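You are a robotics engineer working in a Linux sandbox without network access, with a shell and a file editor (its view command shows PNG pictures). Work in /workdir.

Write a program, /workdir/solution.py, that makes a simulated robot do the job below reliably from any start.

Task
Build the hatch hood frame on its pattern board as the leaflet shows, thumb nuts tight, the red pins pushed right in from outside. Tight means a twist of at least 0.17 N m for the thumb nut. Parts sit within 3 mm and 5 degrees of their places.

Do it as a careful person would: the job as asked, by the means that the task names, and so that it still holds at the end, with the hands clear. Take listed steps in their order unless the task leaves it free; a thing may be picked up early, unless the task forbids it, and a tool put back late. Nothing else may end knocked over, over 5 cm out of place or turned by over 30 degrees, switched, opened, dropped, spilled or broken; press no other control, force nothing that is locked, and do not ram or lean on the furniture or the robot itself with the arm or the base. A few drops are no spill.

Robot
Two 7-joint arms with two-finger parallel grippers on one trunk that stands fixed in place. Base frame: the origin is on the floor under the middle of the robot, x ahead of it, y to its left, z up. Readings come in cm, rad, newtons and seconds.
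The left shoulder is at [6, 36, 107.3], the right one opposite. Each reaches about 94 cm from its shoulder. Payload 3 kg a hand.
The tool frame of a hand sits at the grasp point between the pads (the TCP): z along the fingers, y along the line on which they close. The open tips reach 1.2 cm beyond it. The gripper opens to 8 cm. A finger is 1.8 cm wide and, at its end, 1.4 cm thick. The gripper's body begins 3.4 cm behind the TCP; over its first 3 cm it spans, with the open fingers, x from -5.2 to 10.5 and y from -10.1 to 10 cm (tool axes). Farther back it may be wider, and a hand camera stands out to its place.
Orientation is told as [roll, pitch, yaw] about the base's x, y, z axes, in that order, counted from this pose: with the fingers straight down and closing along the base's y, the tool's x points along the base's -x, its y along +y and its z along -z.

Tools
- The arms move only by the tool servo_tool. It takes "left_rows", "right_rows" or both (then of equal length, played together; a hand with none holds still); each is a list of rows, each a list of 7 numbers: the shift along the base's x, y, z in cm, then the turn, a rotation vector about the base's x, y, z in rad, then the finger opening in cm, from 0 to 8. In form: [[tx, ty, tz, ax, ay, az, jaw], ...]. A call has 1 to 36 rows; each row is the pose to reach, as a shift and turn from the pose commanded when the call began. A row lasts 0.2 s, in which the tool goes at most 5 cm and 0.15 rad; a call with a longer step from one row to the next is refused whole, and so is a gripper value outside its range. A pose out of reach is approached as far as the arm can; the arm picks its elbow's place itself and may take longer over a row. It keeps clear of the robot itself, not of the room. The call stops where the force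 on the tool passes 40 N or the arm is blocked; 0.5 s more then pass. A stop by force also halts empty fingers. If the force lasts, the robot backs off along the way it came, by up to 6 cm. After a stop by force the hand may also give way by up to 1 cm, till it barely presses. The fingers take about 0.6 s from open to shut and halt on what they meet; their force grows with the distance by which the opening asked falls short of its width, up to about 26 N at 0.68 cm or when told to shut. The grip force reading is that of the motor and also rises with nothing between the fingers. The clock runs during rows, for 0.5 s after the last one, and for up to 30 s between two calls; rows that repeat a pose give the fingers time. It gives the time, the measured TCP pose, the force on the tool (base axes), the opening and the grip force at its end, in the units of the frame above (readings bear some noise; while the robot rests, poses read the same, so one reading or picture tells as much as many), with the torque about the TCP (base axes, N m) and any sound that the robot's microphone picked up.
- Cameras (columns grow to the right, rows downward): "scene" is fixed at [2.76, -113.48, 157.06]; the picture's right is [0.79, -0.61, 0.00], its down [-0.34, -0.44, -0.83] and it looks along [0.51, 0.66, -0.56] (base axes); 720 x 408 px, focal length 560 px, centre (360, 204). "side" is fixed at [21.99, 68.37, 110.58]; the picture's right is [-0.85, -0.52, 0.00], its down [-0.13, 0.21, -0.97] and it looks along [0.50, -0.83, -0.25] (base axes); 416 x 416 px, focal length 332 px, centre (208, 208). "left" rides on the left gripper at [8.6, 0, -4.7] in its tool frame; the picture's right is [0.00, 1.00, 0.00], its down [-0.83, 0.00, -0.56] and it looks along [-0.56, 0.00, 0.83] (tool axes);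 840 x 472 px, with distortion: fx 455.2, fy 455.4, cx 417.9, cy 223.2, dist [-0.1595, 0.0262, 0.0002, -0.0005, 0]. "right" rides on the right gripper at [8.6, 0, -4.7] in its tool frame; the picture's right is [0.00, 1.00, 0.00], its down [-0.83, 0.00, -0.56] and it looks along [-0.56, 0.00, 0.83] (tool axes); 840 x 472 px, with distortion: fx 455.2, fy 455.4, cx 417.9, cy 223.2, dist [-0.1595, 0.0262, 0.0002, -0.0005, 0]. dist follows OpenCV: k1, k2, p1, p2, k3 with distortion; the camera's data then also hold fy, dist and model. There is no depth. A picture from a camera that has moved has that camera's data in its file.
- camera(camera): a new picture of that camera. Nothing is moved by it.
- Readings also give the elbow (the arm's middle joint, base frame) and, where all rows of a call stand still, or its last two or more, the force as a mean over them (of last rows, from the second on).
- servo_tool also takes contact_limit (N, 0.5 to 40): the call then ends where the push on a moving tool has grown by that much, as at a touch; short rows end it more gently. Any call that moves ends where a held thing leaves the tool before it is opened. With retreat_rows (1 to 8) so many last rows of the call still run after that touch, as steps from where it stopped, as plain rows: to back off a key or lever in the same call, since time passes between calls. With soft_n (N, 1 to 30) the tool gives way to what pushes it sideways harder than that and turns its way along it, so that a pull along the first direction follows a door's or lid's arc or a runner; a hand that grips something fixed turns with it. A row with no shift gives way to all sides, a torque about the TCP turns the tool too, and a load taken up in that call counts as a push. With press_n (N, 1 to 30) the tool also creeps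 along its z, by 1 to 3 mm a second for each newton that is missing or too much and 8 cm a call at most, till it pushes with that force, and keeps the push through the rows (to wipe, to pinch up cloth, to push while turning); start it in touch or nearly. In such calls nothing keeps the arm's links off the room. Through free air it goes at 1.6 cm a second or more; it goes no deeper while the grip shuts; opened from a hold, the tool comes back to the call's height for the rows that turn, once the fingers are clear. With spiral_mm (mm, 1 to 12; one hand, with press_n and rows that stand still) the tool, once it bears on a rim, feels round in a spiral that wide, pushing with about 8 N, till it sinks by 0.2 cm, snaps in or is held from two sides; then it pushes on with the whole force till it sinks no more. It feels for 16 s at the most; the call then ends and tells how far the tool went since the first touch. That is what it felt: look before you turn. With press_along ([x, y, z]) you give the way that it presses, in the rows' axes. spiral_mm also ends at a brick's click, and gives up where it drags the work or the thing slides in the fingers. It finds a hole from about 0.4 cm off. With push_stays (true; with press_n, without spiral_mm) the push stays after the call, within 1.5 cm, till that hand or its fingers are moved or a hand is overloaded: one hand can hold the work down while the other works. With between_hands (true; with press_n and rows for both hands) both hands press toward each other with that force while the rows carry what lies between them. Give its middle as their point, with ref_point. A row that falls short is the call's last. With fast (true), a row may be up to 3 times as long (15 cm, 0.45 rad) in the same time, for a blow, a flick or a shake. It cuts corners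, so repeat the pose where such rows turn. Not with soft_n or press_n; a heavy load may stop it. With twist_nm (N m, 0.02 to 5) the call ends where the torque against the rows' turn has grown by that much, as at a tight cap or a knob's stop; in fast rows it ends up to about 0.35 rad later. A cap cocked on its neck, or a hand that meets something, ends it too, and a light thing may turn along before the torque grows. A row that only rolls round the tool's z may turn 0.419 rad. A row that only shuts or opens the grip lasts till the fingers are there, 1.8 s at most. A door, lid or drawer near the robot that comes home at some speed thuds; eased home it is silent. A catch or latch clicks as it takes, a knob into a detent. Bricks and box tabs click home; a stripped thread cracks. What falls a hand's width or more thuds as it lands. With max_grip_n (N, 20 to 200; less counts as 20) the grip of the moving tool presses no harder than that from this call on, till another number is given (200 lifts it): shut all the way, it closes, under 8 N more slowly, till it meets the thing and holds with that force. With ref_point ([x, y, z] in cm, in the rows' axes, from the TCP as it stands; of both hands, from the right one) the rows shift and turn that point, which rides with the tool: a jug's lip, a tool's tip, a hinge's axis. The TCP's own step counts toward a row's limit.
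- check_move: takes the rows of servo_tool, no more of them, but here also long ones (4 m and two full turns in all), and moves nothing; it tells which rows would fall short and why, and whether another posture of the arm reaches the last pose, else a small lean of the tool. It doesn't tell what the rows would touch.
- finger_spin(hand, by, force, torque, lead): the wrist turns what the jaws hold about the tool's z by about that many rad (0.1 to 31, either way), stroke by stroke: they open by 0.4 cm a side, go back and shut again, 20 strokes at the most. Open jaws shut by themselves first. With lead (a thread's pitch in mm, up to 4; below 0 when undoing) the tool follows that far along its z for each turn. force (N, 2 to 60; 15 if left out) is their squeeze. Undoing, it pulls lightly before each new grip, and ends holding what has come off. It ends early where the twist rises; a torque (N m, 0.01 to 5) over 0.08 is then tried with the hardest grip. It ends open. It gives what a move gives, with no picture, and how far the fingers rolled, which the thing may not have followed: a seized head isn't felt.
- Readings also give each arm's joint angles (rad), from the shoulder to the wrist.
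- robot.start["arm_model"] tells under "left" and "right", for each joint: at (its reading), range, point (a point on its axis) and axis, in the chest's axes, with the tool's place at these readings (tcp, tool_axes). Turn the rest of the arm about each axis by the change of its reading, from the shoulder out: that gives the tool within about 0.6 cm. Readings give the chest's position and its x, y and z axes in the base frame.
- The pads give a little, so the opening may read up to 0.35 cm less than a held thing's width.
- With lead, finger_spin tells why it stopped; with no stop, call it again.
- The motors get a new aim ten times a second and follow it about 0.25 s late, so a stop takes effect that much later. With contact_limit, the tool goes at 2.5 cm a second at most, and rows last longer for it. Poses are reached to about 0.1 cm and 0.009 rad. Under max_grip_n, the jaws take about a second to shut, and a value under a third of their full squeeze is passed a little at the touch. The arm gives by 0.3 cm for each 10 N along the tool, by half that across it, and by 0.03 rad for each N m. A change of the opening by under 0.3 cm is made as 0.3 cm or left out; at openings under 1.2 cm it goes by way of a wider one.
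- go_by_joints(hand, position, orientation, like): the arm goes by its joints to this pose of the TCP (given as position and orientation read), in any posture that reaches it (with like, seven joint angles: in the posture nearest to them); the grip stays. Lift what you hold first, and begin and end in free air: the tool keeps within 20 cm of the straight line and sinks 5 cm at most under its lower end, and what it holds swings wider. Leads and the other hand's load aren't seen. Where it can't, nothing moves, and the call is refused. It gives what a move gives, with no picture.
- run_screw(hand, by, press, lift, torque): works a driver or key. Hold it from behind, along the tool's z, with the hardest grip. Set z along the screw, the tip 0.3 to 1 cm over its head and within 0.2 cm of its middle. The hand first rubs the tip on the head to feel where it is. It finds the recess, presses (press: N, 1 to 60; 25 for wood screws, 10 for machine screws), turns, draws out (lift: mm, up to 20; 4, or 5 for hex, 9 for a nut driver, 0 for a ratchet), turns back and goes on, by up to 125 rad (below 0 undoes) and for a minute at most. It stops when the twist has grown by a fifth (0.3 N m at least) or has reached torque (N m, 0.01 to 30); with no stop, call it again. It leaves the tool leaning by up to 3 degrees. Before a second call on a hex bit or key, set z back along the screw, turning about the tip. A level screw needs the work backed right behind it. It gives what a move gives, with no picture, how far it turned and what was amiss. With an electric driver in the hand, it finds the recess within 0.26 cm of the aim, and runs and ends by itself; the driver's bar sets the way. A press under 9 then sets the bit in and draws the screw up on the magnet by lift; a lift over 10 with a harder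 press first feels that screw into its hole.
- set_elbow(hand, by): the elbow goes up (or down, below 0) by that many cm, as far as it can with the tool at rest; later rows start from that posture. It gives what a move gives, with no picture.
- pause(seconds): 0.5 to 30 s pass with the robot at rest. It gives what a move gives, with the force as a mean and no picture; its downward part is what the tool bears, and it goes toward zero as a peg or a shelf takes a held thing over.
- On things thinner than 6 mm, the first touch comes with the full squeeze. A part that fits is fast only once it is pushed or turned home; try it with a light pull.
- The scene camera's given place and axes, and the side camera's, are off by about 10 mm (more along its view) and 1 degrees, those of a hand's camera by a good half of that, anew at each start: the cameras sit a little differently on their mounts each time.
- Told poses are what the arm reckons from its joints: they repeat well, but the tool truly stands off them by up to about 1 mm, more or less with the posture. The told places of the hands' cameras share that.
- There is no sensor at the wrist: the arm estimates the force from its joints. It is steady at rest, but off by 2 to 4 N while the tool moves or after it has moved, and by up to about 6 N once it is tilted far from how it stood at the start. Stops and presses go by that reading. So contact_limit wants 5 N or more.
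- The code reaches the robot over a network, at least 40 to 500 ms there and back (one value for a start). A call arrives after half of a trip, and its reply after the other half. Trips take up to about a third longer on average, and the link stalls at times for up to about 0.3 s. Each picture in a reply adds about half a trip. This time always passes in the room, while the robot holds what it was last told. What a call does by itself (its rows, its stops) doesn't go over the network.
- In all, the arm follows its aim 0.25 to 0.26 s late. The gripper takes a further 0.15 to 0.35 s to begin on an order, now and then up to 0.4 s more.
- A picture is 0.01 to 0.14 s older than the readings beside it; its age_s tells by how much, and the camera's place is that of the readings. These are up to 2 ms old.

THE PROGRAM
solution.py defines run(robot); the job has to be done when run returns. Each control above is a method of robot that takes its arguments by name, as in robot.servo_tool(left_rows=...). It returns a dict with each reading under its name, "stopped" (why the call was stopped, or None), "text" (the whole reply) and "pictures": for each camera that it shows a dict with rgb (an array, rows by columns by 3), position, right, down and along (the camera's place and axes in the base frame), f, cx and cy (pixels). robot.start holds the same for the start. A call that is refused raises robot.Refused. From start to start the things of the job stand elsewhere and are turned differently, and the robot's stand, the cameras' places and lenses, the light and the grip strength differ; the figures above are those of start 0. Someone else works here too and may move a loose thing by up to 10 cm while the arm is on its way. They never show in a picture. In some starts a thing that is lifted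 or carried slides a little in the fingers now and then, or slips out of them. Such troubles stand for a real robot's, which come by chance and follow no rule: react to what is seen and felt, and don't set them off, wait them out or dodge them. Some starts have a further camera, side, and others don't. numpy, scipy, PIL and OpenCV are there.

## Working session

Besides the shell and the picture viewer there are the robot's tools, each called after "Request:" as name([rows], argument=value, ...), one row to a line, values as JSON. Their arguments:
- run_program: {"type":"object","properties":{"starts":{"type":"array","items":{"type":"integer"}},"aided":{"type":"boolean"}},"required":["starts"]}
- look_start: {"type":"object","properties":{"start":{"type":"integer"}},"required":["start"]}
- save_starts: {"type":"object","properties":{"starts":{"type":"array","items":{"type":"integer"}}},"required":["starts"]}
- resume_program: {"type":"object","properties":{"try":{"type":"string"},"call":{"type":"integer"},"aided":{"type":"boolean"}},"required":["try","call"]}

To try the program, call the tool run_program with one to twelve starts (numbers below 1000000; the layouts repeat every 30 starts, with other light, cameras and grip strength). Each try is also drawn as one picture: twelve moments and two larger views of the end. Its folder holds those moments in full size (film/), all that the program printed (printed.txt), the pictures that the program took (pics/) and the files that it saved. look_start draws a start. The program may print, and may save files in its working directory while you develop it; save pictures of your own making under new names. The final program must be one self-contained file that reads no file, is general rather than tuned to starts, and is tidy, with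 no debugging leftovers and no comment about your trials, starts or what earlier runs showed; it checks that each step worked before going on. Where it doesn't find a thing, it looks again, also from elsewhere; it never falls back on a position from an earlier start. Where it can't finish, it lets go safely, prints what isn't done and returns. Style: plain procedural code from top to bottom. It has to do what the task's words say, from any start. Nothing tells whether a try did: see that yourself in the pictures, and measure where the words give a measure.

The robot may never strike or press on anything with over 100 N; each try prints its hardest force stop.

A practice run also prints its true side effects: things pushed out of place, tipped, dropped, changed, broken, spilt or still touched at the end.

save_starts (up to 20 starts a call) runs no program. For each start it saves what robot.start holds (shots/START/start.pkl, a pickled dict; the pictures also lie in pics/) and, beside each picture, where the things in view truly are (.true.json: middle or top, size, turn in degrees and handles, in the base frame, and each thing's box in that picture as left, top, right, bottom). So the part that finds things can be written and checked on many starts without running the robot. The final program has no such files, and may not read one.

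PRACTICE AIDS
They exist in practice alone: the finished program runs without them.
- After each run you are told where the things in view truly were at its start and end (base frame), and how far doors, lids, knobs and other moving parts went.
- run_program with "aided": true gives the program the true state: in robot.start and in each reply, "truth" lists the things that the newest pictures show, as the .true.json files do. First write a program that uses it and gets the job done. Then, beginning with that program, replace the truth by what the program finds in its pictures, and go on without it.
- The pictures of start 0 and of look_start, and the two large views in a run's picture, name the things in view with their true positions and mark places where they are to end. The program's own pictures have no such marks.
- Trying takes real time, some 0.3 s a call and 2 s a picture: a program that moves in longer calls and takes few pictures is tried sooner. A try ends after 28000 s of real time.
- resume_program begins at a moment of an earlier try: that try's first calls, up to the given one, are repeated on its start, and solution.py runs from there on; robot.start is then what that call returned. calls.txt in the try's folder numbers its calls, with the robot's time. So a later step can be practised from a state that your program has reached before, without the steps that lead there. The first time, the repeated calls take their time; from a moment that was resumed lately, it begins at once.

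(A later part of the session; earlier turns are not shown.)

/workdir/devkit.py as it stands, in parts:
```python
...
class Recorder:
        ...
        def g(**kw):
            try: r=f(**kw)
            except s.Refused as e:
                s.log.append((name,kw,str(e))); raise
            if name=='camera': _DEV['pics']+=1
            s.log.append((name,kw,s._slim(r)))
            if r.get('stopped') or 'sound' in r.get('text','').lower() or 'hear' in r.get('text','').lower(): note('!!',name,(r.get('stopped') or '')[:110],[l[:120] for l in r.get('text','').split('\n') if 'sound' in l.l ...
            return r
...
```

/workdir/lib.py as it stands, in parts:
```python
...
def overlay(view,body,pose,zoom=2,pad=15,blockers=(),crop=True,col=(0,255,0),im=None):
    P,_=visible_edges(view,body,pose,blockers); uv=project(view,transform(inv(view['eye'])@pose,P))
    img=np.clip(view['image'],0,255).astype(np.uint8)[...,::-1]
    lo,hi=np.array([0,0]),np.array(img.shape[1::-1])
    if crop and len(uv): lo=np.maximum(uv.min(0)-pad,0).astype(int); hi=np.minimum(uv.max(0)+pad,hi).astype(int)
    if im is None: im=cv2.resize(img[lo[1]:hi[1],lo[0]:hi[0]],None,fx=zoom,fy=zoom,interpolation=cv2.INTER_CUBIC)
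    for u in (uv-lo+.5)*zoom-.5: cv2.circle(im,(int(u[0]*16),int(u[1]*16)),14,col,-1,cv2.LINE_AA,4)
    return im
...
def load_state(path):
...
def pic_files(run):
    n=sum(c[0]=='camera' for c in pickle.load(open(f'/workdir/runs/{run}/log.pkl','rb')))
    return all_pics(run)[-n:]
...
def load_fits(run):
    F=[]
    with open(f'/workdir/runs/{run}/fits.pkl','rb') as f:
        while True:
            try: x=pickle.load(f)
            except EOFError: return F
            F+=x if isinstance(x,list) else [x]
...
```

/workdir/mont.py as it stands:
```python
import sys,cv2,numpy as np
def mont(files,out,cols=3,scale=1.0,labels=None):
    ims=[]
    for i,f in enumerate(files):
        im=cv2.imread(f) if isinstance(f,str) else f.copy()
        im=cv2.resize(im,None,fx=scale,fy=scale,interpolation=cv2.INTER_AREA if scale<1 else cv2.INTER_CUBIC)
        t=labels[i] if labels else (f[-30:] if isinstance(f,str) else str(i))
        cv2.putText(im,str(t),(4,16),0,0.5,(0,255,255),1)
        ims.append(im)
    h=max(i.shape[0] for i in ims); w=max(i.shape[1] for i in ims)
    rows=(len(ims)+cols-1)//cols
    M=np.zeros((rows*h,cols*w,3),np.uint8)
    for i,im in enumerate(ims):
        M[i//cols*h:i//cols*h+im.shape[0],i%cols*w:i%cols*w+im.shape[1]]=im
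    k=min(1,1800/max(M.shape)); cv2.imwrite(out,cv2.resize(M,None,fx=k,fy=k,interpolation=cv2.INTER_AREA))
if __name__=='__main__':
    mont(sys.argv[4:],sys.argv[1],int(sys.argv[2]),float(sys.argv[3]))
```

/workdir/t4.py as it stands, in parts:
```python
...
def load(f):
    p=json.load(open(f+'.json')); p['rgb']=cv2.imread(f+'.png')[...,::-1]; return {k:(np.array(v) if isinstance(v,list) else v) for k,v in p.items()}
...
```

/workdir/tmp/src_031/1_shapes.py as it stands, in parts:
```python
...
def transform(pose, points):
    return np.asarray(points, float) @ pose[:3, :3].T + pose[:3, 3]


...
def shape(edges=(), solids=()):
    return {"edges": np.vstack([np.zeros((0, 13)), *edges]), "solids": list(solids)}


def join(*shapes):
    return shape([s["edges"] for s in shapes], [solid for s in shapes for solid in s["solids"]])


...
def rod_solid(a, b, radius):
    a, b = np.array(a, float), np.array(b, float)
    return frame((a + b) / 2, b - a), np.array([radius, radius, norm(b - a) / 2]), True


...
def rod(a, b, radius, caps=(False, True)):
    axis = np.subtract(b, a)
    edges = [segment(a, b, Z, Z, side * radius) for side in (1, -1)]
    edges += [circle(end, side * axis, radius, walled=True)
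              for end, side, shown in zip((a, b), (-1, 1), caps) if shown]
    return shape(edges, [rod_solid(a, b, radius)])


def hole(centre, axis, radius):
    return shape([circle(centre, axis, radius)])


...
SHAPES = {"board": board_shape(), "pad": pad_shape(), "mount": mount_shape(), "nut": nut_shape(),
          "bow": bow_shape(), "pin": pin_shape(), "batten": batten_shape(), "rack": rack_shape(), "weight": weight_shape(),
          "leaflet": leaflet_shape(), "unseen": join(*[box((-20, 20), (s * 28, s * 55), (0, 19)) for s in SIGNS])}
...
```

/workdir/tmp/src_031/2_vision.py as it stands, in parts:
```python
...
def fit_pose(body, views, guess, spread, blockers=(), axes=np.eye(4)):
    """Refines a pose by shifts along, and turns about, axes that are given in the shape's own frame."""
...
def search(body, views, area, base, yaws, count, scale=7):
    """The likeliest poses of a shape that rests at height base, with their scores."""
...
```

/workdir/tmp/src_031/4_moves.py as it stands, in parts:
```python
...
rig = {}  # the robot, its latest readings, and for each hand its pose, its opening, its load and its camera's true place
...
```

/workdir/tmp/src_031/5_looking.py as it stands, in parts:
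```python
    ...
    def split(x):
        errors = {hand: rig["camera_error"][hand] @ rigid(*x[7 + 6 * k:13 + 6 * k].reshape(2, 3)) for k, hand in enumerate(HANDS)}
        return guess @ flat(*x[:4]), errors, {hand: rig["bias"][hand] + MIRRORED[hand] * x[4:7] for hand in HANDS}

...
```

View /workdir/tmp/m.png

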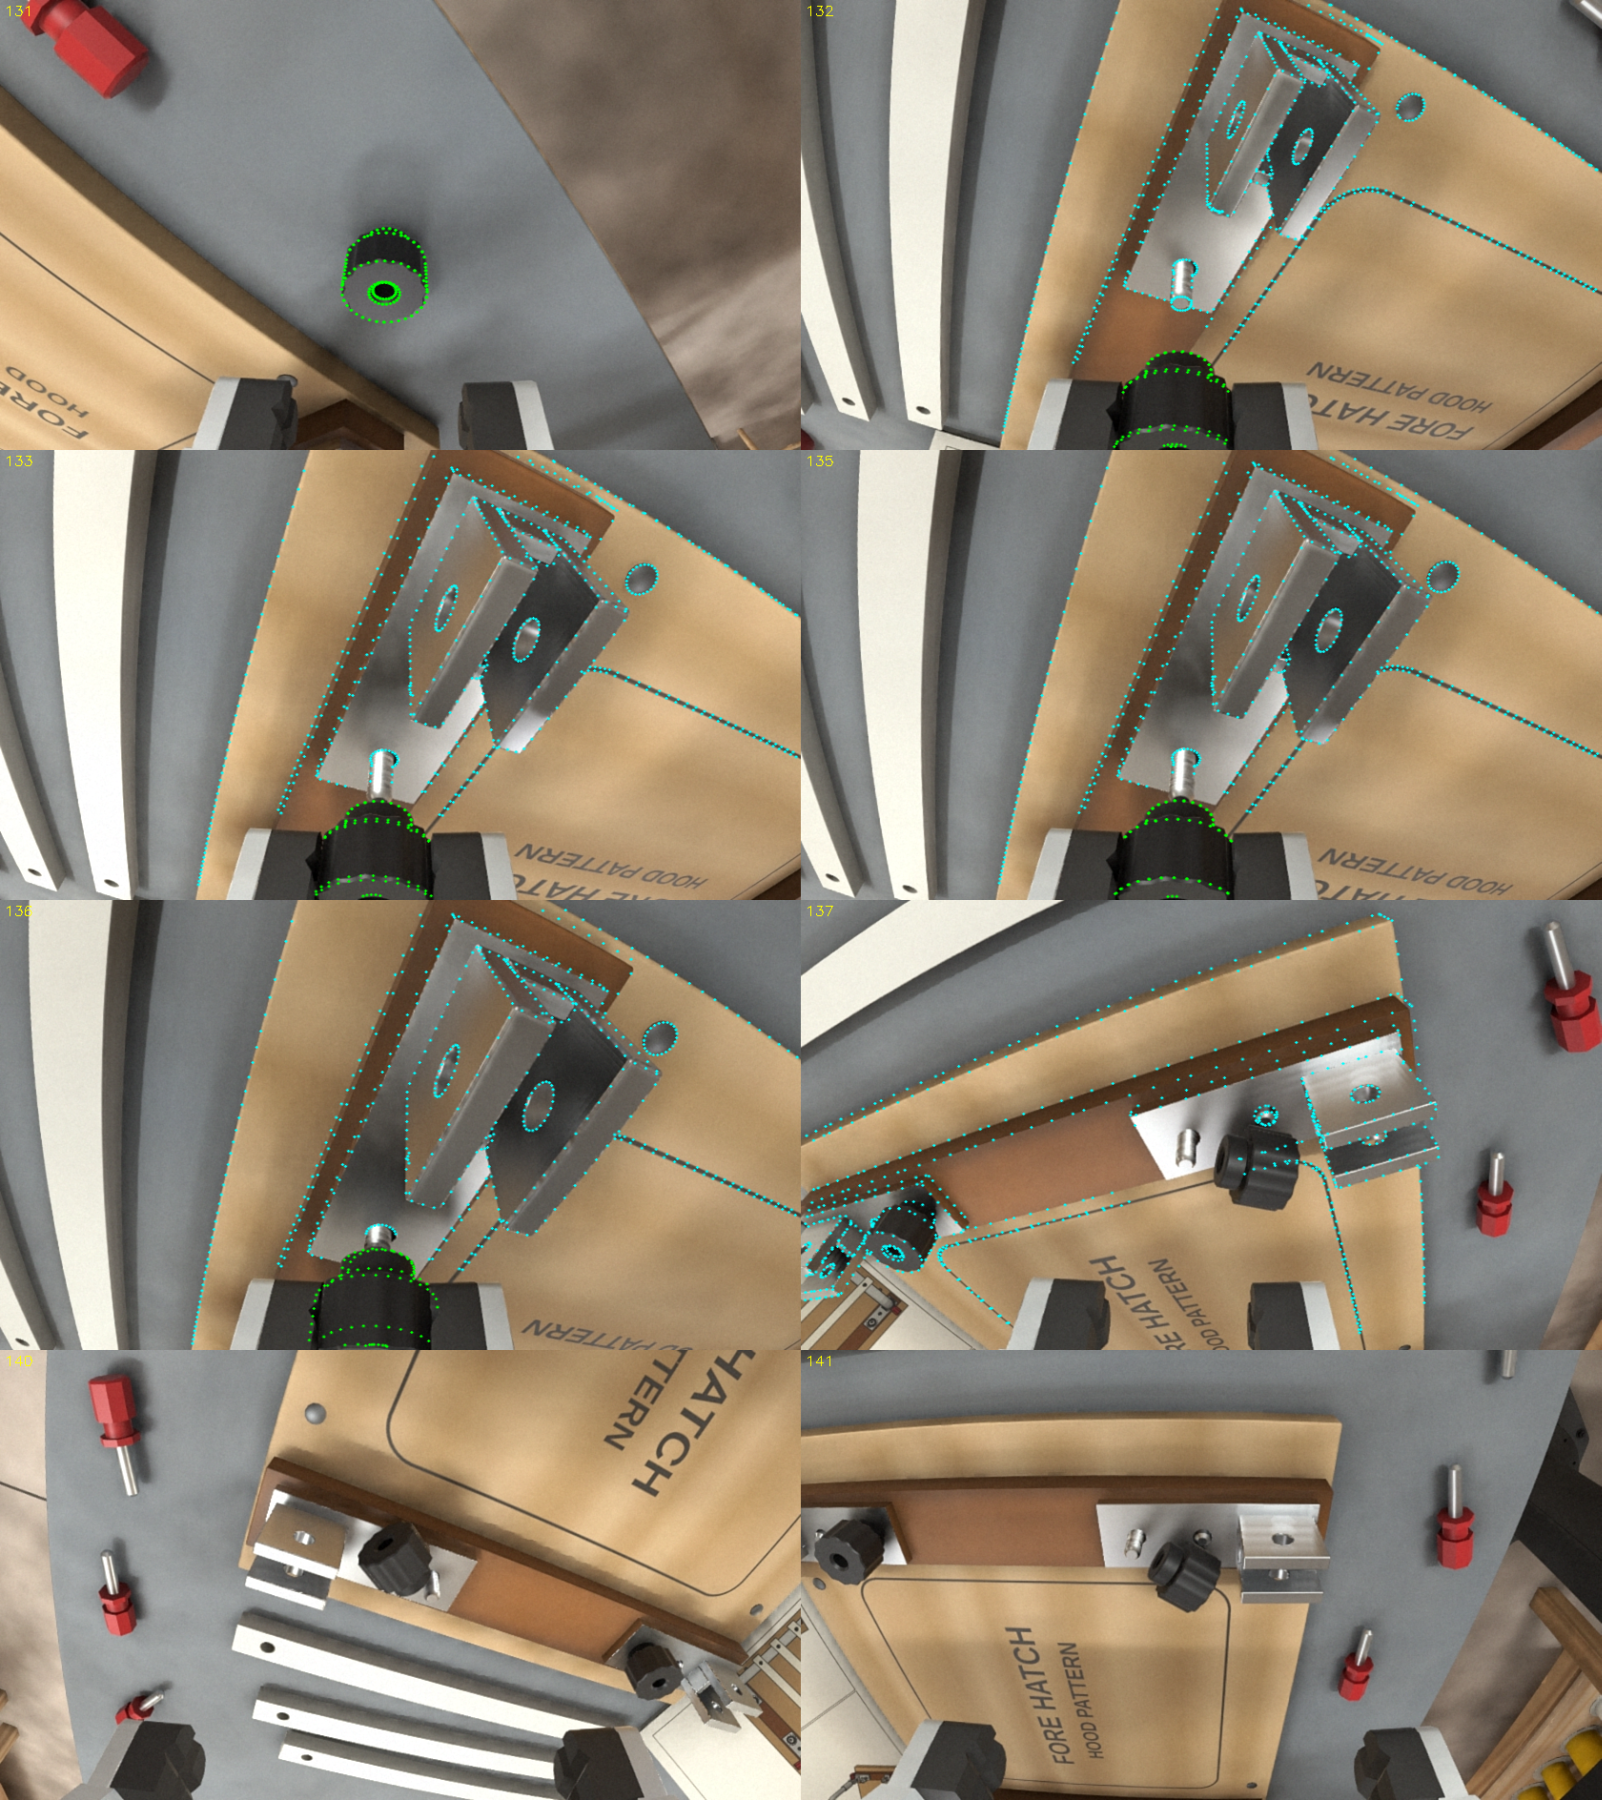

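```bash
cd /workdir; export OMP_NUM_THREADS=1 OPENBLAS_NUM_THREADS=1; cat > t57.py <<'EOF'
import glob,re,sys,numpy as np,pickle
np.set_printoptions(suppress=True,linewidth=200,precision=2)
from collections import defaultdict
first=defaultdict(list); pushed=defaultdict(list)
for d in sorted(glob.glob('/workdir/runs/03[04]_*')):
    L=open(d+'/notes.txt').read().split('\n'); kind=None; st=0; log=None
    for i,l in enumerate(L):
        if '=====plan' in l: kind=l.split('=====plan')[1].split()[0]; use=l.split('=====plan')[1].split()[4]; st=0; final=l.endswith('True')
        if ' shut ' in l and final: st=1
        if st==1 and ' measure ' in l:
            v=np.array(re.search(r'\[(.*?)\]',l).group(1).split(),float); first[kind].append((d[-7:],v,float(l.split('measure')[1].split()[1]))); st=2
        if ' pushed ' in l: pushed[kind].append((round(float(l.split()[-1]),2),'S' if 'spiral' in L[i-1] else ''))
        if 'held thing left' in l:
            log=log or pickle.load(open(d+'/log.pkl','rb')); n=int(l.split()[0]); h='left' if 'left hand' in l else 'right'
            f=[m for m in L[i:] if ' found ' in m or 'CRASH' in m][:1]
            print(d[-11:],kind,use,np.array(log[n][2][h+'_position']),'thud' in l,f[0].split('p',1)[1][3:90] if f else '')
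for k,v in first.items():
    A=np.array([x[1] for x in v]); print(k,len(v),'median',np.median(A,0),'mad',1.48*np.median(abs(A-np.median(A,0)),0))
    for x in v:
        if np.linalg.norm(x[1][:3]-np.median(A,0)[:3])>0.13 and k in('nut','pin'): print('   ',*x)
print(sorted(pushed['nut']))
EOF
python t57.py
```

```text
030_start27 mount watched [ 65.83 -45.37  82.47] False found mount 0.545 [ 69.44  -50.696  73.93   -0.014  -0.003   1.963]
030_start27 nut fit [63.23  0.85 81.97] False found nut 0.39 [54.381 -4.868 75.012  1.982  1.549  2.684]
030_start28 pin fit [85.95 15.01 80.86] False  found pin 0.439 [86.429 18.319 74.72   0.029 -0.033  2.45 ]
030_start32 pad fit [75.59 -2.49 81.77] False found pad 0.699 [74.365 -5.086 75.988 -0.447  0.    -3.04 ]
030_start33 mount fit [66.81 -7.4  82.56] False found mount 0.553 [ 71.604 -14.351  75.275   0.001  -0.003   2.48 ]
030_start33 mount fit [ 64.73 -29.07  82.44] False found mount 0.231 [ 69.701 -35.277  78.097   1.711   0.361  -3.031]
030_start36 pad fit [73.27  5.97 81.72] False found pad 0.619 [73.448  6.325 75.028  0.039  0.083  1.994]
030_start37 mount watched [80.65 -5.03 81.2 ] False found mount 0.505 [73.017 -7.807 75.218  0.003 -0.003  0.028]
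030_start37 mount watched [83.16 -1.71 81.64] False found mount 0.599 [75.499 -4.752 75.207  0.001  0.004  0.207]
034_start39 pin fit [83.34 15.14 80.9 ] False  found pin 0.525 [83.25  11.207 74.681 -0.01  -0.01  -1.959]
034_start39 pin shift [ 58.75 -36.98  92.59] True  found pin 0.541 [ 54.903 -43.209  74.763  -0.009  -0.051   1.857]
034_start47 nut fit [ 65.76 -11.92  78.81] False found nut 0.502 [ 62.905 -10.206  74.986   0.018   0.037   0.498]
034_start50 pin fit [70.41 16.07 80.89] False  found pin 0.522 [76.096 13.457 74.822  0.001  0.008 -0.615]
pad 43 median [-0.01  0.04  0.01  0.    0.    0.  ] mad [0.07 0.11 0.04 0.   0.   0.01]
mount 79 median [-0.01 -0.01  0.01  0.   -0.   -0.  ] mad [0.09 0.08 0.04 0.   0.   0.01]
bow 39 median [-0.02 -0.04  0.04  0.    0.   -0.  ] mad [0.08 0.09 0.04 0.   0.   0.  ]
pin 66 median [-0.03  0.01  0.    0.    0.   -0.  ] mad [0.1  0.07 0.05 0.   0.   0.01]
    start28 [-0.38 -0.03 -0.04  0.    0.    0.02] 0.499
    start31 [-0.13 -0.08  0.01  0.    0.   -0.01] 0.621
    start35 [ 0.1  -0.01 -0.01  0.    0.    0.01] 0.641
    start35 [-0.02 -0.12  0.    0.    0.   -0.01] 0.585
    start39 [-0.19  0.12 -0.2   0.    0.04  0.  ] 0.586
    start39 [ 0.03  0.14  0.09  0.   -0.01  0.01] 0.553
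    start41 [ 0.15 -0.03 -0.01 -0.    0.    0.01] 0.682
    start42 [ 0.09 -0.07 -0.06  0.   -0.    0.  ] 0.652
    start42 [ 0.05 -0.14  0.14 -0.   -0.03 -0.01] 0.667
    start42 [0.05 0.18 0.02 0.   0.   0.01] 0.694
    start43 [-0.18  0.04  0.07  0.    0.01  0.01] 0.532
    start44 [-0.17 -0.01  0.05  0.    0.    0.  ] 0.564
    start44 [ 0.11  0.17 -0.03  0.01 -0.01  0.  ] 0.659
    start45 [-0.23 -0.08 -0.22 -0.01  0.02 -0.01] 0.634
    start45 [ 0.11  0.08 -0.07  0.01  0.01  0.01] 0.678
    start46 [-0.17  0.   -0.28 -0.    0.06 -0.01] 0.596
    start47 [ 0.01 -0.08 -0.11 -0.    0.04  0.  ] 0.519
    start47 [-0.16  0.06  0.15  0.    0.02 -0.  ] 0.472
    start48 [-0.25 -0.04 -0.27  0.    0.04  0.01] 0.659
    start48 [-0.06 -0.14 -0.02 -0.   -0.01  0.01] 0.617
    start49 [ 0.12  0.02 -0.18 -0.   -0.01 -0.  ] 0.698
    start49 [-0.07 -0.13  0.01  0.   -0.01 -0.  ] 0.522
    start49 [-0.03  0.15 -0.05  0.   -0.01 -0.01] 0.569
    start50 [ 0.04  0.14 -0.03  0.    0.    0.  ] 0.633
    start50 [-0.15  0.02  0.07 -0.    0.01 -0.  ] 0.569
batten 32 median [-0.   -0.02  0.02 -0.    0.    0.  ] mad [0.08 0.07 0.05 0.   0.01 0.  ]
nut 49 median [ 0.   -0.01  0.08  0.    0.01  0.  ] mad [0.1  0.11 0.05 0.01 0.02 0.  ]
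    start39 [-0.15  0.08  0.1   0.01  0.02  0.  ] 0.458
    start39 [-0.14  0.12  0.07  0.01  0.02  0.  ] 0.44
    start40 [ 0.03 -0.19  0.12 -0.01 -0.01  0.  ] 0.438
    start40 [-0.13  0.09  0.13  0.01  0.02  0.  ] 0.379
    start40 [ 0.12 -0.07 -0.01  0.01 -0.03 -0.  ] 0.452
    start41 [-0.09  0.09  0.03  0.01  0.03  0.  ] 0.546
    start42 [-0.3   0.04  0.01  0.01  0.01  0.  ] 0.492
    start43 [ 0.21  0.07  0.1  -0.01 -0.02  0.  ] 0.48
    start44 [ 0.05  0.11  0.11 -0.01 -0.02  0.  ] 0.478
    start44 [-0.11 -0.1   0.14  0.    0.02  0.  ] 0.479
    start44 [-0.22  0.12  0.07  0.    0.01  0.  ] 0.503
    start45 [ 0.1  -0.13 -0.03 -0.01 -0.03  0.  ] 0.45
    start45 [-0.1   0.07  0.04 -0.01  0.02 -0.  ] 0.599
    start45 [ 0.05 -0.14  0.   -0.01 -0.03  0.  ] 0.415
    start46 [ 0.11 -0.03 -0.01 -0.01 -0.01  0.  ] 0.502
    start46 [-0.19 -0.07  0.02 -0.    0.01 -0.  ] 0.539
    start46 [ 0.19  0.12  0.01  0.02 -0.02 -0.  ] 0.415
    start47 [-0.2  -0.02  0.04  0.01  0.02  0.  ] 0.467
    start48 [-0.28 -0.    0.11 -0.    0.    0.  ] 0.588
    start49 [ 0.14 -0.15  0.1  -0.01 -0.01  0.  ] 0.461
    start49 [-0.16  0.    0.11  0.01  0.02  0.  ] 0.445
    start49 [-0.14 -0.02  0.08  0.01  0.02  0.  ] 0.469
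    start50 [-0.11  0.07  0.03  0.01  0.01  0.  ] 0.491
    start50 [-0.21  0.1   0.02 -0.01  0.02 -0.  ] 0.527
    start50 [ 0.16 -0.16  0.08 -0.   -0.01  0.  ] 0.448
[(-0.23, ''), (-0.22, ''), (-0.22, 'S'), (-0.21, ''), (-0.2, ''), (-0.2, ''), (-0.2, ''), (-0.2, ''), (-0.19, ''), (-0.19, ''), (-0.19, ''), (-0.19, 'S'), (-0.18, ''), (-0.18, ''), (-0.18, ''), (-0.18, 'S'), (-0.17, ''), (-0.17, ''), (-0.17, ''), (-0.17, ''), (-0.16, ''), (-0.15, ''), (-0.15, ''), (-0.15, ''), (-0.15, ''), (-0.15, ''), (-0.15, ''), (-0.15, ''), (-0.15, ''), (-0.15, 'S'), (-0.15, 'S'), (-0.14, ''), (-0.14, ''), (-0.14, ''), (-0.14, ''), (-0.14, ''), (-0.14, ''), (-0.14, ''), (-0.14, ''), (-0.14, 'S'), (-0.13, ''), (-0.13, ''), (-0.13, ''), (-0.13, ''), (-0.12, ''), (-0.12, ''), (-0.12, ''), (-0.12, ''), (-0.12, 'S'), (-0.11, ''), (-0.11, ''), (-0.1, ''), (-0.1, ''), (-0.1, ''), (-0.1, ''), (-0.1, ''), (-0.1, 'S'), (-0.09, ''), (-0.09, ''), (-0.09, ''), (-0.09, ''), (-0.09, ''), (-0.09, 'S'), (-0.08, ''), (-0.08, ''), (-0.08, ''), (-0.08, 'S'), (-0.08, 'S'), (-0.07, ''), (-0.07, ''), (-0.07, ''), (-0.06, ''), (-0.06, ''), (-0.05, ''), (-0.04, 'S'), (-0.01, ''), (0.01, ''), (0.02, 'S'), (0.03, 'S'), (0.1, 'S'), (0.27, ''), (0.3, ''), (0.33, ''), (0.34, ''), (0.35, ''), (0.35, ''), (0.36, ''), (0.39, ''), (0.39, ''), (0.39, ''), (0.4, ''), (0.41, ''), (0.41, ''), (0.41, ''), (0.41, ''), (0.41, ''), (0.42, ''), (0.42, ''), (0.43, ''), (0.45, ''), (0.46, ''), (0.5, ''), (0.58, ''), (0.63, ''), (0.65, '')]
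```

```bash
cd /workdir; export OMP_NUM_THREADS=1 OPENBLAS_NUM_THREADS=1; cat > t58.py <<'EOF'
from lib import *
import re
np.set_printoptions(suppress=True,linewidth=200,precision=2)
rows=[]
for d in sorted(glob.glob('/workdir/runs/034_*')):
    run=d.split('/')[-1]; load_state(run+'/s2'); F=load_fits(run); L=open(d+'/notes.txt').read().split('\n')
    bypic={}
    for f in F:
        if f['kind']=='nut' and len(f['views'])==1: bypic.setdefault(f['views'][0]['pic'],[]).append(f)
    on=False
    for l in L:
        if '=====plan' in l:
            on='plan nut' in l and l.endswith('True')
            if on:
                goal=np.array(re.findall(r'\[(.*?)\]',l)[2].split(),float)[:3]; g=np.array(re.findall(r'\[(.*?)\]',l)[0].split(),float); seq=[]; held=False; res=[]
        if not on: continue
        if ' shut ' in l: held=True; w=l.split()[4]
        if ' pushed ' in l: res.append(round(float(l.split()[-1]),2))
        if held and ' measure nut' in l:
            pic=int(l.split()[2][1:]); fs=bypic[pic]; q=float(l.split()[5]); f=min(fs[:2],key=lambda f:abs(f['result'][1]-q)); v=f['views'][0]
            T=inv(v['tool'])@v['told']@rig['camera_error'][v['hand']]@inv(v['eye'])
            seq.append((transform(T,f['result'][0][:3,3]),transform(T,goal+(0,0,f['result'][0][2,3]-goal[2])),q,(T@f['result'][0])[:3,2]))
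        if ' seated ' in l and 'not' not in l:
            print(run[-2:],v['hand'][0],'pitch %5.2f'%g[4],w,'first',seq[0][0],'last before',seq[-2][0],'seated',seq[-1][0],'stud',seq[-1][1][:2],'axis',seq[-2][3][:2],res); on=False
EOF
python t58.py
```

```text
39 l pitch  0.25 2.34 first [0.58 0.02 1.76] last before [0.64 0.01 1.71] seated [0.6  0.01 1.76] stud [ 0.57 -0.  ] axis [-0.25  0.  ] [0.42, -0.14]
39 r pitch  0.00 2.34 first [0.01 0.03 1.86] last before [0.02 0.04 1.86] seated [0.01 0.04 1.88] stud [-0.08  0.08] axis [-0.03  0.  ] [-0.14]
39 l pitch  0.00 2.31 first [0.12 0.01 1.84] last before [0.18 0.   1.82] seated [0.32 0.02 1.69] stud [0.16 0.01] axis [-0.01  0.01] [0.34, -0.15]
39 r pitch  0.00 2.31 first [0.06 0.04 1.84] last before [0.1  0.05 1.82] seated [0.1  0.05 1.84] stud [0.01 0.06] axis [-0.03 -0.01] [-0.13]
40 l pitch -0.25 2.16 first [-0.28  0.04  1.73] last before [-0.28  0.04  1.72] seated [-0.34  0.06  1.79] stud [-0.41  0.08] axis [ 0.24 -0.  ] [-0.08]
40 r pitch  0.00 2.29 first [ 0.15 -0.05  1.82] last before [ 0.35 -0.02  1.69] seated [0.25 0.03 1.69] stud [-0.06  0.01] axis [-0.02 -0.01] [0.63, 0.02]
40 l pitch  0.00 2.31 first [0.17 0.05 1.82] last before [0.22 0.05 1.79] seated [0.21 0.05 1.81] stud [0.13 0.06] axis [-0.04 -0.  ] [-0.21]
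40 r pitch  0.00 2.31 first [ 0.22 -0.05  1.75] last before [ 0.36 -0.01  1.66] seated [0.32 0.04 1.71] stud [ 0.47 -0.06] axis [ 0.02 -0.01] [0.58, 0.1]
41 l pitch -0.25 2.34 first [-0.33  0.05  1.76] last before [-0.32  0.04  1.75] seated [-0.34  0.04  1.83] stud [-0.41  0.08] axis [ 0.23 -0.  ] [-0.15]
41 r pitch  0.00 2.34 first [ 0.07 -0.01  1.91] last before [ 0.07 -0.    1.92] seated [ 0.19 -0.01  1.99] stud [ 0.12 -0.01] axis [-0.04 -0.  ] [-0.01]
41 l pitch  0.00 2.18 first [0.12 0.04 1.83] last before [0.13 0.04 1.84] seated [0.09 0.06 1.92] stud [0.01 0.1 ] axis [-0.03  0.  ] [-0.09]
41 r pitch  0.00 2.32 first [ 0.16 -0.01  1.88] last before [ 0.24 -0.01  1.9 ] seated [ 0.27 -0.01  1.95] stud [0.19 0.01] axis [-0.06  0.  ] [0.41, -0.15]
42 l pitch -0.25 2.28 first [-0.27  0.03  1.67] last before [-0.26  0.02  1.66] seated [-0.21  0.01  1.71] stud [-0.31 -0.01] axis [0.24 0.  ] [-0.19]
42 r pitch  0.00 2.16 first [0.09 0.02 1.89] last before [0.11 0.02 1.88] seated [0.05 0.02 1.95] stud [-0.05  0.03] axis [-0.03 -0.  ] [-0.06]
42 l pitch  0.00 2.16 first [0.16 0.02 1.78] last before [0.21 0.02 1.75] seated [0.19 0.02 1.8 ] stud [0.13 0.  ] axis [-0.01 -0.01] [-0.09]
42 r pitch  0.00 2.24 first [0.12 0.   1.88] last before [0.25 0.02 1.85] seated [0.33 0.02 1.89] stud [0.19 0.01] axis [-0.08 -0.  ] [0.41, 0.03]
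43 l pitch -0.25 2.3 first [-0.17 -0.    1.69] last before [-0.19 -0.    1.71] seated [-0.23  0.01  1.8 ] stud [-0.31  0.04] axis [0.23 0.  ] [-0.06]
43 r pitch  0.00 2.34 first [-0.07 -0.01  1.94] last before [-0.07  0.01  1.94] seated [0.01 0.04 1.9 ] stud [-0.08  0.03] axis [0.01 0.01] [-0.23]
43 l pitch  0.00 2.3 first [ 0.1  -0.01  1.79] last before [ 0.23 -0.01  1.76] seated [ 0.28 -0.02  1.73] stud [ 0.2  -0.01] axis [-0.09  0.  ] [0.35, -0.22]
43 r pitch  0.00 2.18 first [-0.05  0.07  1.92] last before [-0.08  0.    1.95] seated [0.02 0.07 1.89] stud [-0.06  0.05] axis [ 0.01 -0.  ] [-0.22]
44 l pitch -0.25 2.21 first [-0.29  0.03  1.7 ] last before [-0.27  0.03  1.68] seated [-0.27  0.03  1.76] stud [-0.35  0.04] axis [ 0.22 -0.01] [-0.15]
44 r pitch  0.00 2.24 first [0.11 0.09 1.85] last before [0.2  0.09 1.81] seated [0.16 0.09 1.84] stud [-0.01  0.1 ] axis [-0.03  0.  ] [0.5, -0.09]
44 l pitch  0.00 2.31 first [0.2  0.01 1.78] last before [0.35 0.04 1.74] seated [0.4  0.05 1.76] stud [0.17 0.03] axis [-0.06 -0.01] [0.42, -0.08]
44 r pitch  0.25 2.24 first [0.49 0.08 1.9 ] last before [0.52 0.08 1.88] seated [0.56 0.09 1.87] stud [0.45 0.09] axis [-0.26 -0.  ] [0.35, -0.19]
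45 l pitch -0.25 2.32 first [-0.3  -0.    1.73] last before [-0.31  0.    1.74] seated [-0.31  0.01  1.78] stud [-0.39  0.04] axis [0.22 0.  ] [-0.14]
45 r pitch  0.00 2.23 first [0.08 0.06 1.87] last before [0.08 0.06 1.89] seated [0.17 0.06 1.87] stud [0.07 0.06] axis [-0.04  0.  ] [-0.19]
45 l pitch  0.00 2.29 first [0.11 0.   1.8 ] last before [ 0.14 -0.01  1.79] seated [ 0.16 -0.01  1.8 ] stud [ 0.08 -0.02] axis [-0.02  0.01] [-0.18]
45 r pitch  0.00 2.26 first [0.03 0.06 1.92] last before [0.02 0.06 1.93] seated [0.13 0.06 1.94] stud [0.04 0.04] axis [-0.04  0.  ] [-0.15]
46 l pitch -0.25 2.28 first [-0.36  0.01  1.79] last before [-0.4   0.    1.82] seated [-0.35  0.01  1.84] stud [-0.41  0.07] axis [0.23 0.01] [-0.18]
46 r pitch  0.00 2.19 first [ 0.09 -0.01  1.86] last before [ 0.12 -0.01  1.84] seated [ 0.17 -0.01  1.83] stud [-0.    0.01] axis [-0.02 -0.01] [0.45, -0.15]
46 l pitch  0.00 2.19 first [ 0.2  -0.    1.84] last before [0.21 0.01 1.83] seated [0.23 0.01 1.87] stud [0.14 0.02] axis [-0.03  0.  ] [-0.15]
46 r pitch  0.00 2.32 first [ 0.1  -0.01  1.79] last before [ 0.1  -0.01  1.81] seated [0.07 0.   1.89] stud [-0.04 -0.03] axis [-0. -0.] [-0.07]
47 l pitch -0.25 2.2 first [-0.19  0.03  1.66] last before [-0.21  0.03  1.69] seated [-0.11  0.04  1.64] stud [-0.3   0.11] axis [0.24 0.01] [-0.05]
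47 r pitch  0.00 2.33 first [ 0.04 -0.06  1.91] last before [ 0.11 -0.01  1.88] seated [ 0.06 -0.05  1.91] stud [ 0.09 -0.05] axis [ 0.   -0.01] [0.36, -0.09]
47 l pitch  0.00 2.33 first [0.18 0.05 1.73] last before [0.39 0.06 1.68] seated [0.45 0.06 1.67] stud [0.37 0.04] axis [-0.18 -0.01] [0.27, -0.17]
47 r pitch  0.00 2.2 first [ 0.12 -0.06  1.85] last before [ 0.1  -0.05  1.86] seated [ 0.07 -0.07  1.91] stud [ 0.01 -0.05] axis [ 0. -0.] [0.39, -0.14]
48 l pitch -0.25 2.3 first [-0.19  0.04  1.66] last before [-0.23  0.04  1.67] seated [-0.25  0.03  1.75] stud [-0.29  0.09] axis [0.24 0.01] [-0.11]
48 r pitch  0.00 2.33 first [0.08 0.03 1.89] last before [0.23 0.05 1.84] seated [0.24 0.04 1.81] stud [0.11 0.06] axis [-0.12 -0.02] [0.39, -0.14]
48 l pitch  0.00 2.31 first [0.22 0.04 1.74] last before [0.28 0.04 1.71] seated [0.3  0.05 1.7 ] stud [0.16 0.03] axis [-0.  0.] [0.41, -0.15]
48 r pitch  0.00 2.18 first [0.12 0.02 1.87] last before [0.21 0.03 1.84] seated [0.22 0.02 1.84] stud [0.1  0.03] axis [-0.06  0.  ] [0.39, -0.18]
49 l pitch -0.25 2.3 first [-0.25  0.06  1.79] last before [-0.21  0.06  1.74] seated [-0.04  0.06  1.68] stud [-0.28  0.07] axis [ 0.24 -0.01] [-0.09]
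49 r pitch  0.00 2.32 first [ 0.06 -0.06  1.83] last before [ 0.21 -0.08  1.78] seated [ 0.24 -0.06  1.8 ] stud [ 0.18 -0.03] axis [-0.09  0.01] [0.43, -0.1]
49 l pitch  0.00 2.35 first [0.07 0.04 1.87] last before [0.14 0.04 1.84] seated [0.22 0.04 1.82] stud [-0.01 -0.01] axis [-0.06 -0.  ] [0.41, -0.08]
49 r pitch  0.00 2.18 first [ 0.05 -0.06  1.75] last before [ 0.06 -0.06  1.75] seated [ 0.06 -0.06  1.78] stud [-0.01 -0.04] axis [-0.02  0.  ] [-0.12]
50 l pitch  0.25 2.18 first [ 0.48 -0.01  1.69] last before [ 0.5  -0.    1.68] seated [ 0.5  -0.01  1.68] stud [ 0.44 -0.05] axis [-0.26 -0.  ] [-0.2]
50 r pitch  0.00 2.24 first [0.06 0.05 1.84] last before [0.04 0.04 1.85] seated [0.05 0.06 1.89] stud [-0.    0.05] axis [-0.03  0.  ] [-0.13]
50 l pitch  0.00 2.18 first [ 0.12 -0.    1.84] last before [ 0.17 -0.01  1.82] seated [ 0.2  -0.01  1.82] stud [ 0.05 -0.04] axis [-0.03  0.  ] [0.41, -0.12]
50 r pitch -0.25 2.31 first [-0.36  0.05  1.8 ] last before [-0.35  0.04  1.8 ] seated [-0.37  0.04  1.88] stud [-0.45  0.02] axis [0.24 0.  ] [-0.07]
```

```bash
cd /workdir; export OMP_NUM_THREADS=1 OPENBLAS_NUM_THREADS=1; cat > t59.py <<'EOF'
# collect held-nut fits with the truth by the stud
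from lib import *
import re
out=[]
for d in sorted(glob.glob('/workdir/runs/03[04]_*')):
    run=d.split('/')[-1]
    try: load_state(run+'/s2')
    except Exception: continue
    F=load_fits(run); L=open(d+'/notes.txt').read().split('\n'); files=pic_files(run)
    bypic={}
    for f in F:
        if f['kind']=='nut' and len(f['views'])==1: bypic.setdefault(f['views'][0]['pic'],[]).append(f)
    on=False
    for l in L:
        if '=====plan' in l:
            on='plan nut' in l and l.endswith('True')
            if on: goal=np.array(re.findall(r'\[(.*?)\]',l)[2].split(),float)[:3]; seq=[]; held=False; res=[]
        if not on: continue
        if ' shut ' in l: held=True
        if ' pushed ' in l: res.append(round(float(l.split()[-1]),2))
        if held and ' measure nut' in l:
            pic=int(l.split()[2][1:]); f=bypic[pic][0]; v=f['views'][0]
            T=inv(v['tool'])@v['told']@rig['camera_error'][v['hand']]@inv(v['eye'])
            v['image']=cv2.imread(files[pic-1])[...,::-1].copy()
            seq.append(dict(f=f,v=v,T=T,stud=transform(T,goal+(0,0,f['result'][0][2,3]-goal[2])),n=len(res)))
        if ' seated ' in l and 'not' not in l:
            out.append((run,res,seq)); on=False
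pickle.dump(out,open('/workdir/tmp/nuts.pkl','wb')); print(len(out))
EOF
python t59.py; cat > t60.py <<'EOF'
from lib import *
out=pickle.load(open('/workdir/tmp/nuts.pkl','rb'))
ims=[]
for run,res,seq in out[30:60:4]:
    s=seq[0]; v=s['v']; a=overlay(v,SHAPES['nut'],s['f']['result'][0],zoom=4,pad=25); ims.append(a)
mont(ims,'/workdir/tmp/m.png',2,1.0)
EOF
python t60.py
```

```text
48
```

View /workdir/tmp/m.png

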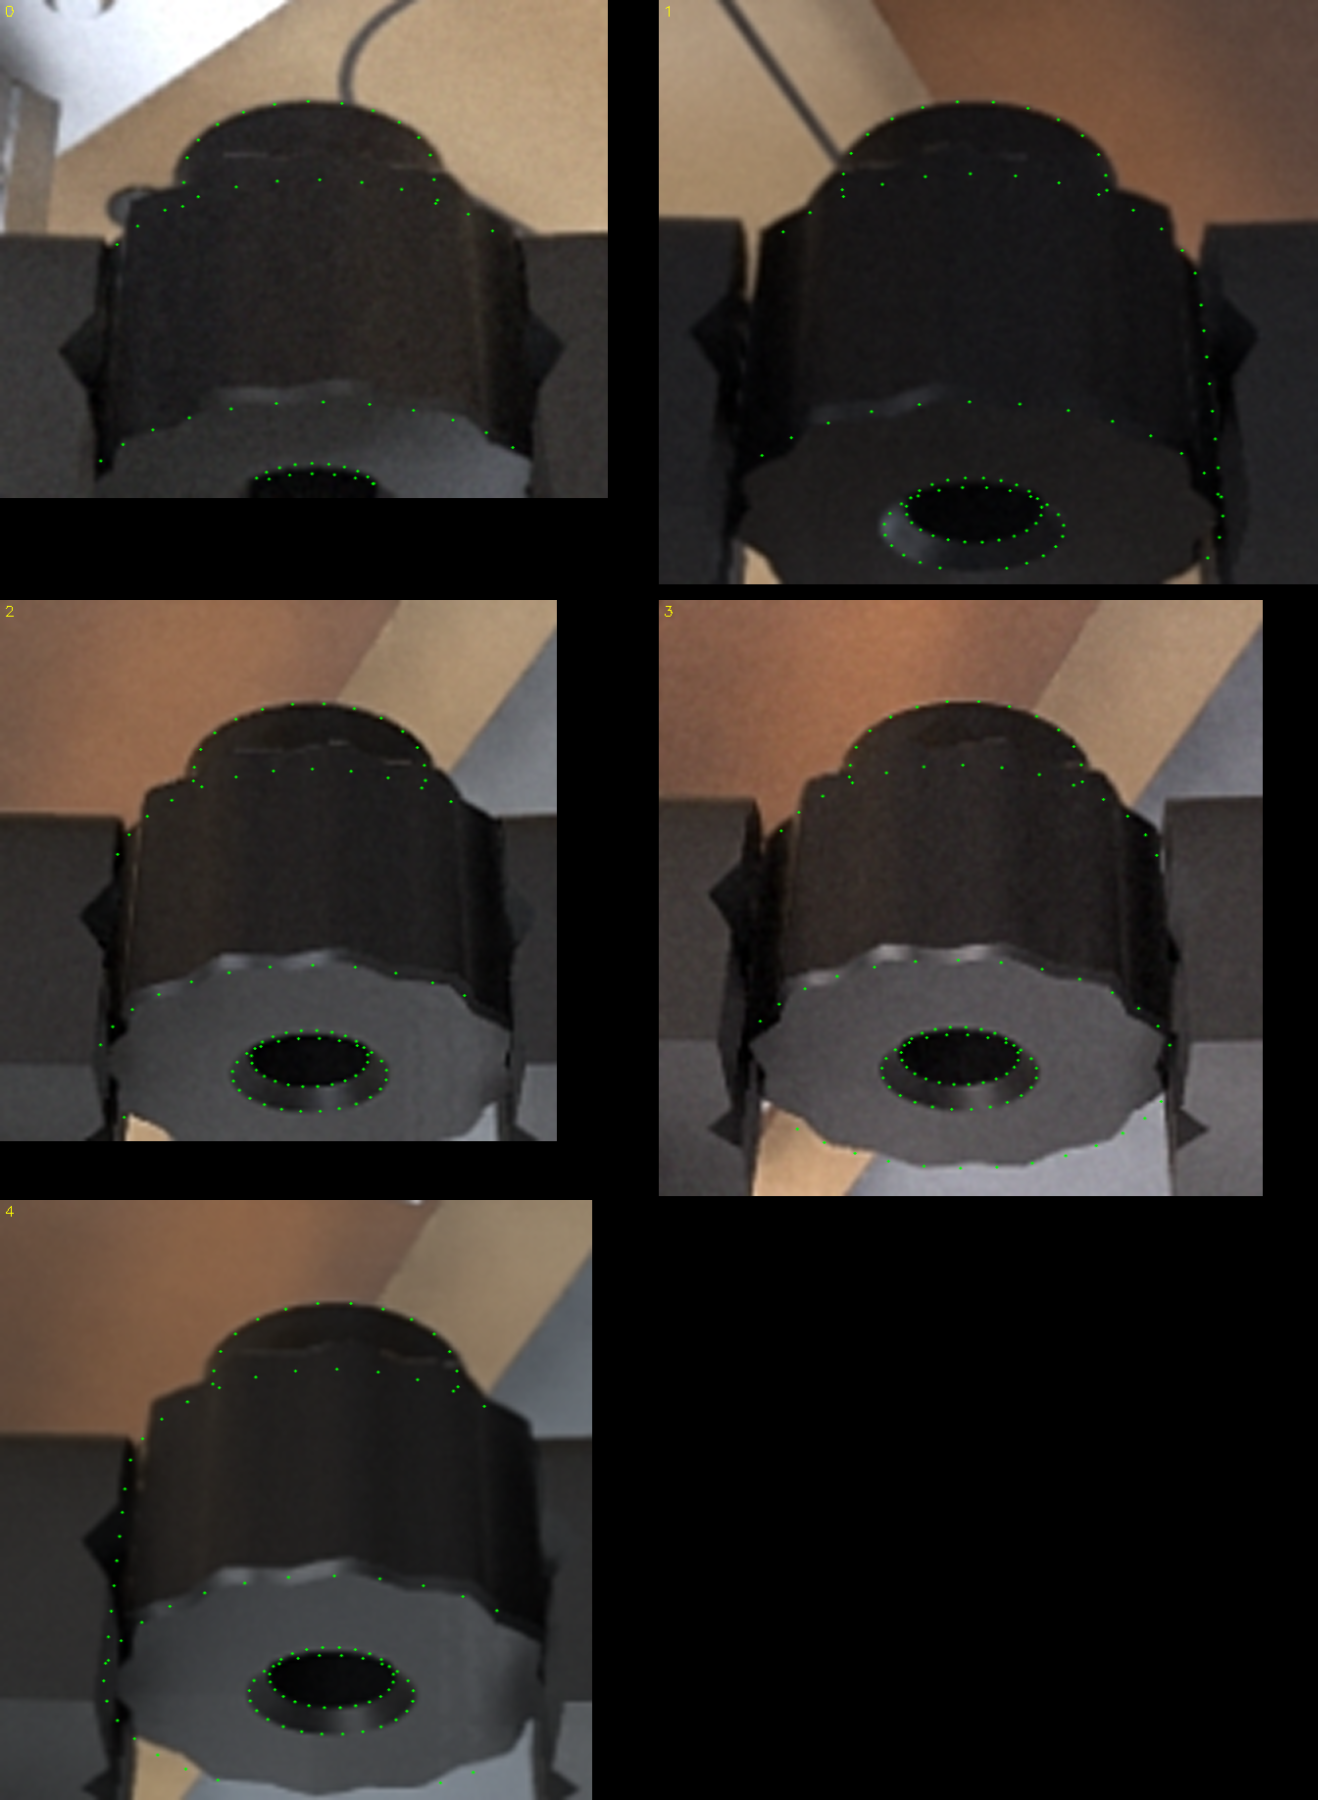

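```bash
cd /workdir; export OMP_NUM_THREADS=1 OPENBLAS_NUM_THREADS=1; cat > t60.py <<'EOF'
from lib import *
import sys
out=pickle.load(open('/workdir/tmp/nuts.pkl','rb'))
def nut(rc=0.72,zk=0.8,rk=1.16,rb=0.42,ri=0.32,db=0.1,H=2.0):
    knob, bore = rod((0, 0, zk), (0, 0, H), rk, caps=(True, True)), H - db
    return join(shape([knob["edges"]], [rod_solid((0, 0, zk), (0, 0, bore), rk)]),
                rod((0, 0, 0), (0, 0, zk), rc, caps=(True, False)),
                hole((0, 0, H), Z, rb), hole((0, 0, bore), Z, ri), hole((0, 0, 0), -Z, 0.34))
def ev(**k):
    body=nut(**k); E=[];Q=[]
    for run,res,seq in out:
        s=seq[0]; f=s['f']; p,q,n=fit_pose(body,[s['v']],f['guess'],f['spread'],f['blockers'],f['pivot']); Q.append(q)
        e=transform(s['T'],p[:3,3]); ax=(s['T']@p)[:3,2]; E.append([*(e[:2]-seq[-1]['stud'][:2]),e[2],ax[0]-(s['T']@f['guess'])[0,2],len(res)==1])
    E=np.array(E); ok=E[:,-1]>0
    print(k,'q %.3f'%np.mean(Q),'first-try mean',E[ok,:4].mean(0),'sd',E[ok,:2].std(0),'others median',np.median(E[~ok,:2],0),'mad',1.48*np.median(abs(E[~ok,0]-np.median(E[~ok,0]))).round(3),flush=True)
if __name__=='__main__':
    ev()
    for k in eval(sys.argv[1]): ev(**k)
EOF
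time python t60.py "[dict(rc=r) for r in (0.735,0.75,0.765,0.78)]+[dict(rc=0.75,zk=z) for z in (0.6,0.7)]+[dict(rc=0.75,zk=0.7,rk=r) for r in (1.12,1.2)]+[dict(rc=0.75,zk=0.7,rb=r,ri=r-0.1) for r in (0.41,0.43)]"
```

```text
{} q 0.460 first-try mean [ 0.063 -0.015  1.796 -0.016] sd [0.046 0.031] others median [ 0.013 -0.005] mad 0.09176
{'rc': 0.735} q 0.466 first-try mean [ 0.04  -0.015  1.802 -0.013] sd [0.047 0.03 ] others median [-0.012 -0.008] mad 0.08879999999999999
{'rc': 0.75} q 0.469 first-try mean [ 0.009 -0.016  1.813 -0.009] sd [0.049 0.029] others median [-0.046 -0.009] mad 0.09472
{'rc': 0.765} q 0.469 first-try mean [-0.025 -0.018  1.825 -0.005] sd [0.052 0.029] others median [-0.078 -0.011] mad 0.10064000000000001
{'rc': 0.78} q 0.467 first-try mean [-0.065 -0.019  1.84   0.   ] sd [0.051 0.028] others median [-0.114 -0.008] mad 0.09176
{'rc': 0.75, 'zk': 0.6} q 0.525 first-try mean [-0.004 -0.017  1.822 -0.013] sd [0.051 0.03 ] others median [-0.053 -0.006] mad 0.10212
{'rc': 0.75, 'zk': 0.7} q 0.501 first-try mean [ 0.004 -0.017  1.816 -0.007] sd [0.048 0.029] others median [-0.05  -0.007] mad 0.09620000000000001
{'rc': 0.75, 'zk': 0.7, 'rk': 1.12} q 0.485 first-try mean [ 0.007 -0.017  1.81  -0.001] sd [0.048 0.03 ] others median [-0.046 -0.008] mad 0.09916
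{'rc': 0.75, 'zk': 0.7, 'rk': 1.2} q 0.507 first-try mean [ 0.002 -0.017  1.814 -0.007] sd [0.042 0.029] others median [-0.052 -0.005] mad 0.09324
{'rc': 0.75, 'zk': 0.7, 'rb': 0.41, 'ri': 0.30999999999999994} q 0.482 first-try mean [ 0.013 -0.016  1.806 -0.004] sd [0.051 0.029] others median [-0.043 -0.008] mad 0.10360000000000001
{'rc': 0.75, 'zk': 0.7, 'rb': 0.43, 'ri': 0.32999999999999996} q 0.508 first-try mean [-0.011 -0.017  1.832 -0.012] sd [0.048 0.029] others median [-0.063 -0.007] mad 0.09768
real	0m32.685s
user	0m25.714s
sys	0m6.950s
```

```bash
cd /workdir; export OMP_NUM_THREADS=1 OPENBLAS_NUM_THREADS=1; time python t60.py "[dict(rc=0.75,zk=z,rk=1.18) for z in (0.5,0.55,0.6,0.65)]+[dict(rc=0.75,zk=0.6,rk=r) for r in (1.2,1.22)]+[dict(rc=0.75,zk=0.6,rk=1.18,rb=r,ri=i,db=d) for r,i,d in ((0.43,0.32,0.1),(0.42,0.33,0.1),(0.44,0.32,0.12),(0.42,0.32,0.12),(0.42,0.32,0.08))]+[dict(rc=0.75,zk=0.6,rk=1.18,H=h) for h in (1.96,2.04)]"
```

```text
{} q 0.460 first-try mean [ 0.063 -0.015  1.796 -0.016] sd [0.046 0.031] others median [ 0.013 -0.005] mad 0.09176
{'rc': 0.75, 'zk': 0.5, 'rk': 1.18} q 0.473 first-try mean [-0.026 -0.015  1.828 -0.007] sd [0.066 0.031] others median [-0.055 -0.008] mad 0.09472
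{'rc': 0.75, 'zk': 0.55, 'rk': 1.18} q 0.481 first-try mean [-0.023 -0.015  1.827 -0.009] sd [0.064 0.031] others median [-0.052 -0.009] mad 0.09768
{'rc': 0.75, 'zk': 0.6, 'rk': 1.18} q 0.503 first-try mean [-0.01  -0.015  1.824 -0.012] sd [0.049 0.031] others median [-0.046 -0.005] mad 0.09176
{'rc': 0.75, 'zk': 0.65, 'rk': 1.18} q 0.516 first-try mean [ 0.    -0.015  1.818 -0.011] sd [0.05  0.031] others median [-0.055 -0.006] mad 0.08879999999999999
{'rc': 0.75, 'zk': 0.6, 'rk': 1.2} q 0.489 first-try mean [-0.005 -0.016  1.819 -0.013] sd [0.058 0.029] others median [-0.047 -0.008] mad 0.09028
{'rc': 0.75, 'zk': 0.6, 'rk': 1.22} q 0.478 first-try mean [-0.014 -0.016  1.819 -0.007] sd [0.065 0.03 ] others median [-0.04  -0.009] mad 0.09028
{'rc': 0.75, 'zk': 0.6, 'rk': 1.18, 'rb': 0.43, 'ri': 0.32, 'db': 0.1} q 0.511 first-try mean [-0.015 -0.016  1.831 -0.014] sd [0.049 0.031] others median [-0.05  -0.005] mad 0.10064000000000001
{'rc': 0.75, 'zk': 0.6, 'rk': 1.18, 'rb': 0.42, 'ri': 0.33, 'db': 0.1} q 0.508 first-try mean [-0.019 -0.015  1.837 -0.017] sd [0.051 0.031] others median [-0.05  -0.006] mad 0.09620000000000001
{'rc': 0.75, 'zk': 0.6, 'rk': 1.18, 'rb': 0.44, 'ri': 0.32, 'db': 0.12} q 0.494 first-try mean [ 0.005 -0.017  1.818 -0.02 ] sd [0.061 0.033] others median [-0.049 -0.004] mad 0.09324
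{'rc': 0.75, 'zk': 0.6, 'rk': 1.18, 'rb': 0.42, 'ri': 0.32, 'db': 0.12} q 0.491 first-try mean [ 0.021 -0.016  1.799 -0.017] sd [0.054 0.032] others median [-0.032 -0.004] mad 0.09324
{'rc': 0.75, 'zk': 0.6, 'rk': 1.18, 'rb': 0.42, 'ri': 0.32, 'db': 0.08} q 0.504 first-try mean [-0.044 -0.015  1.855 -0.01 ] sd [0.049 0.032] others median [-0.068 -0.006] mad 0.074
{'rc': 0.75, 'zk': 0.6, 'rk': 1.18, 'H': 1.96} q 0.511 first-try mean [ 0.069 -0.015  1.761 -0.024] sd [0.053 0.031] others median [-0.001 -0.002] mad 0.12875999999999999
{'rc': 0.75, 'zk': 0.6, 'rk': 1.18, 'H': 2.04} q 0.491 first-try mean [-0.081 -0.015  1.884 -0.003] sd [0.062 0.032] others median [-0.132 -0.006] mad 0.10804
real	0m39.820s
user	0m30.454s
sys	0m8.993s
```

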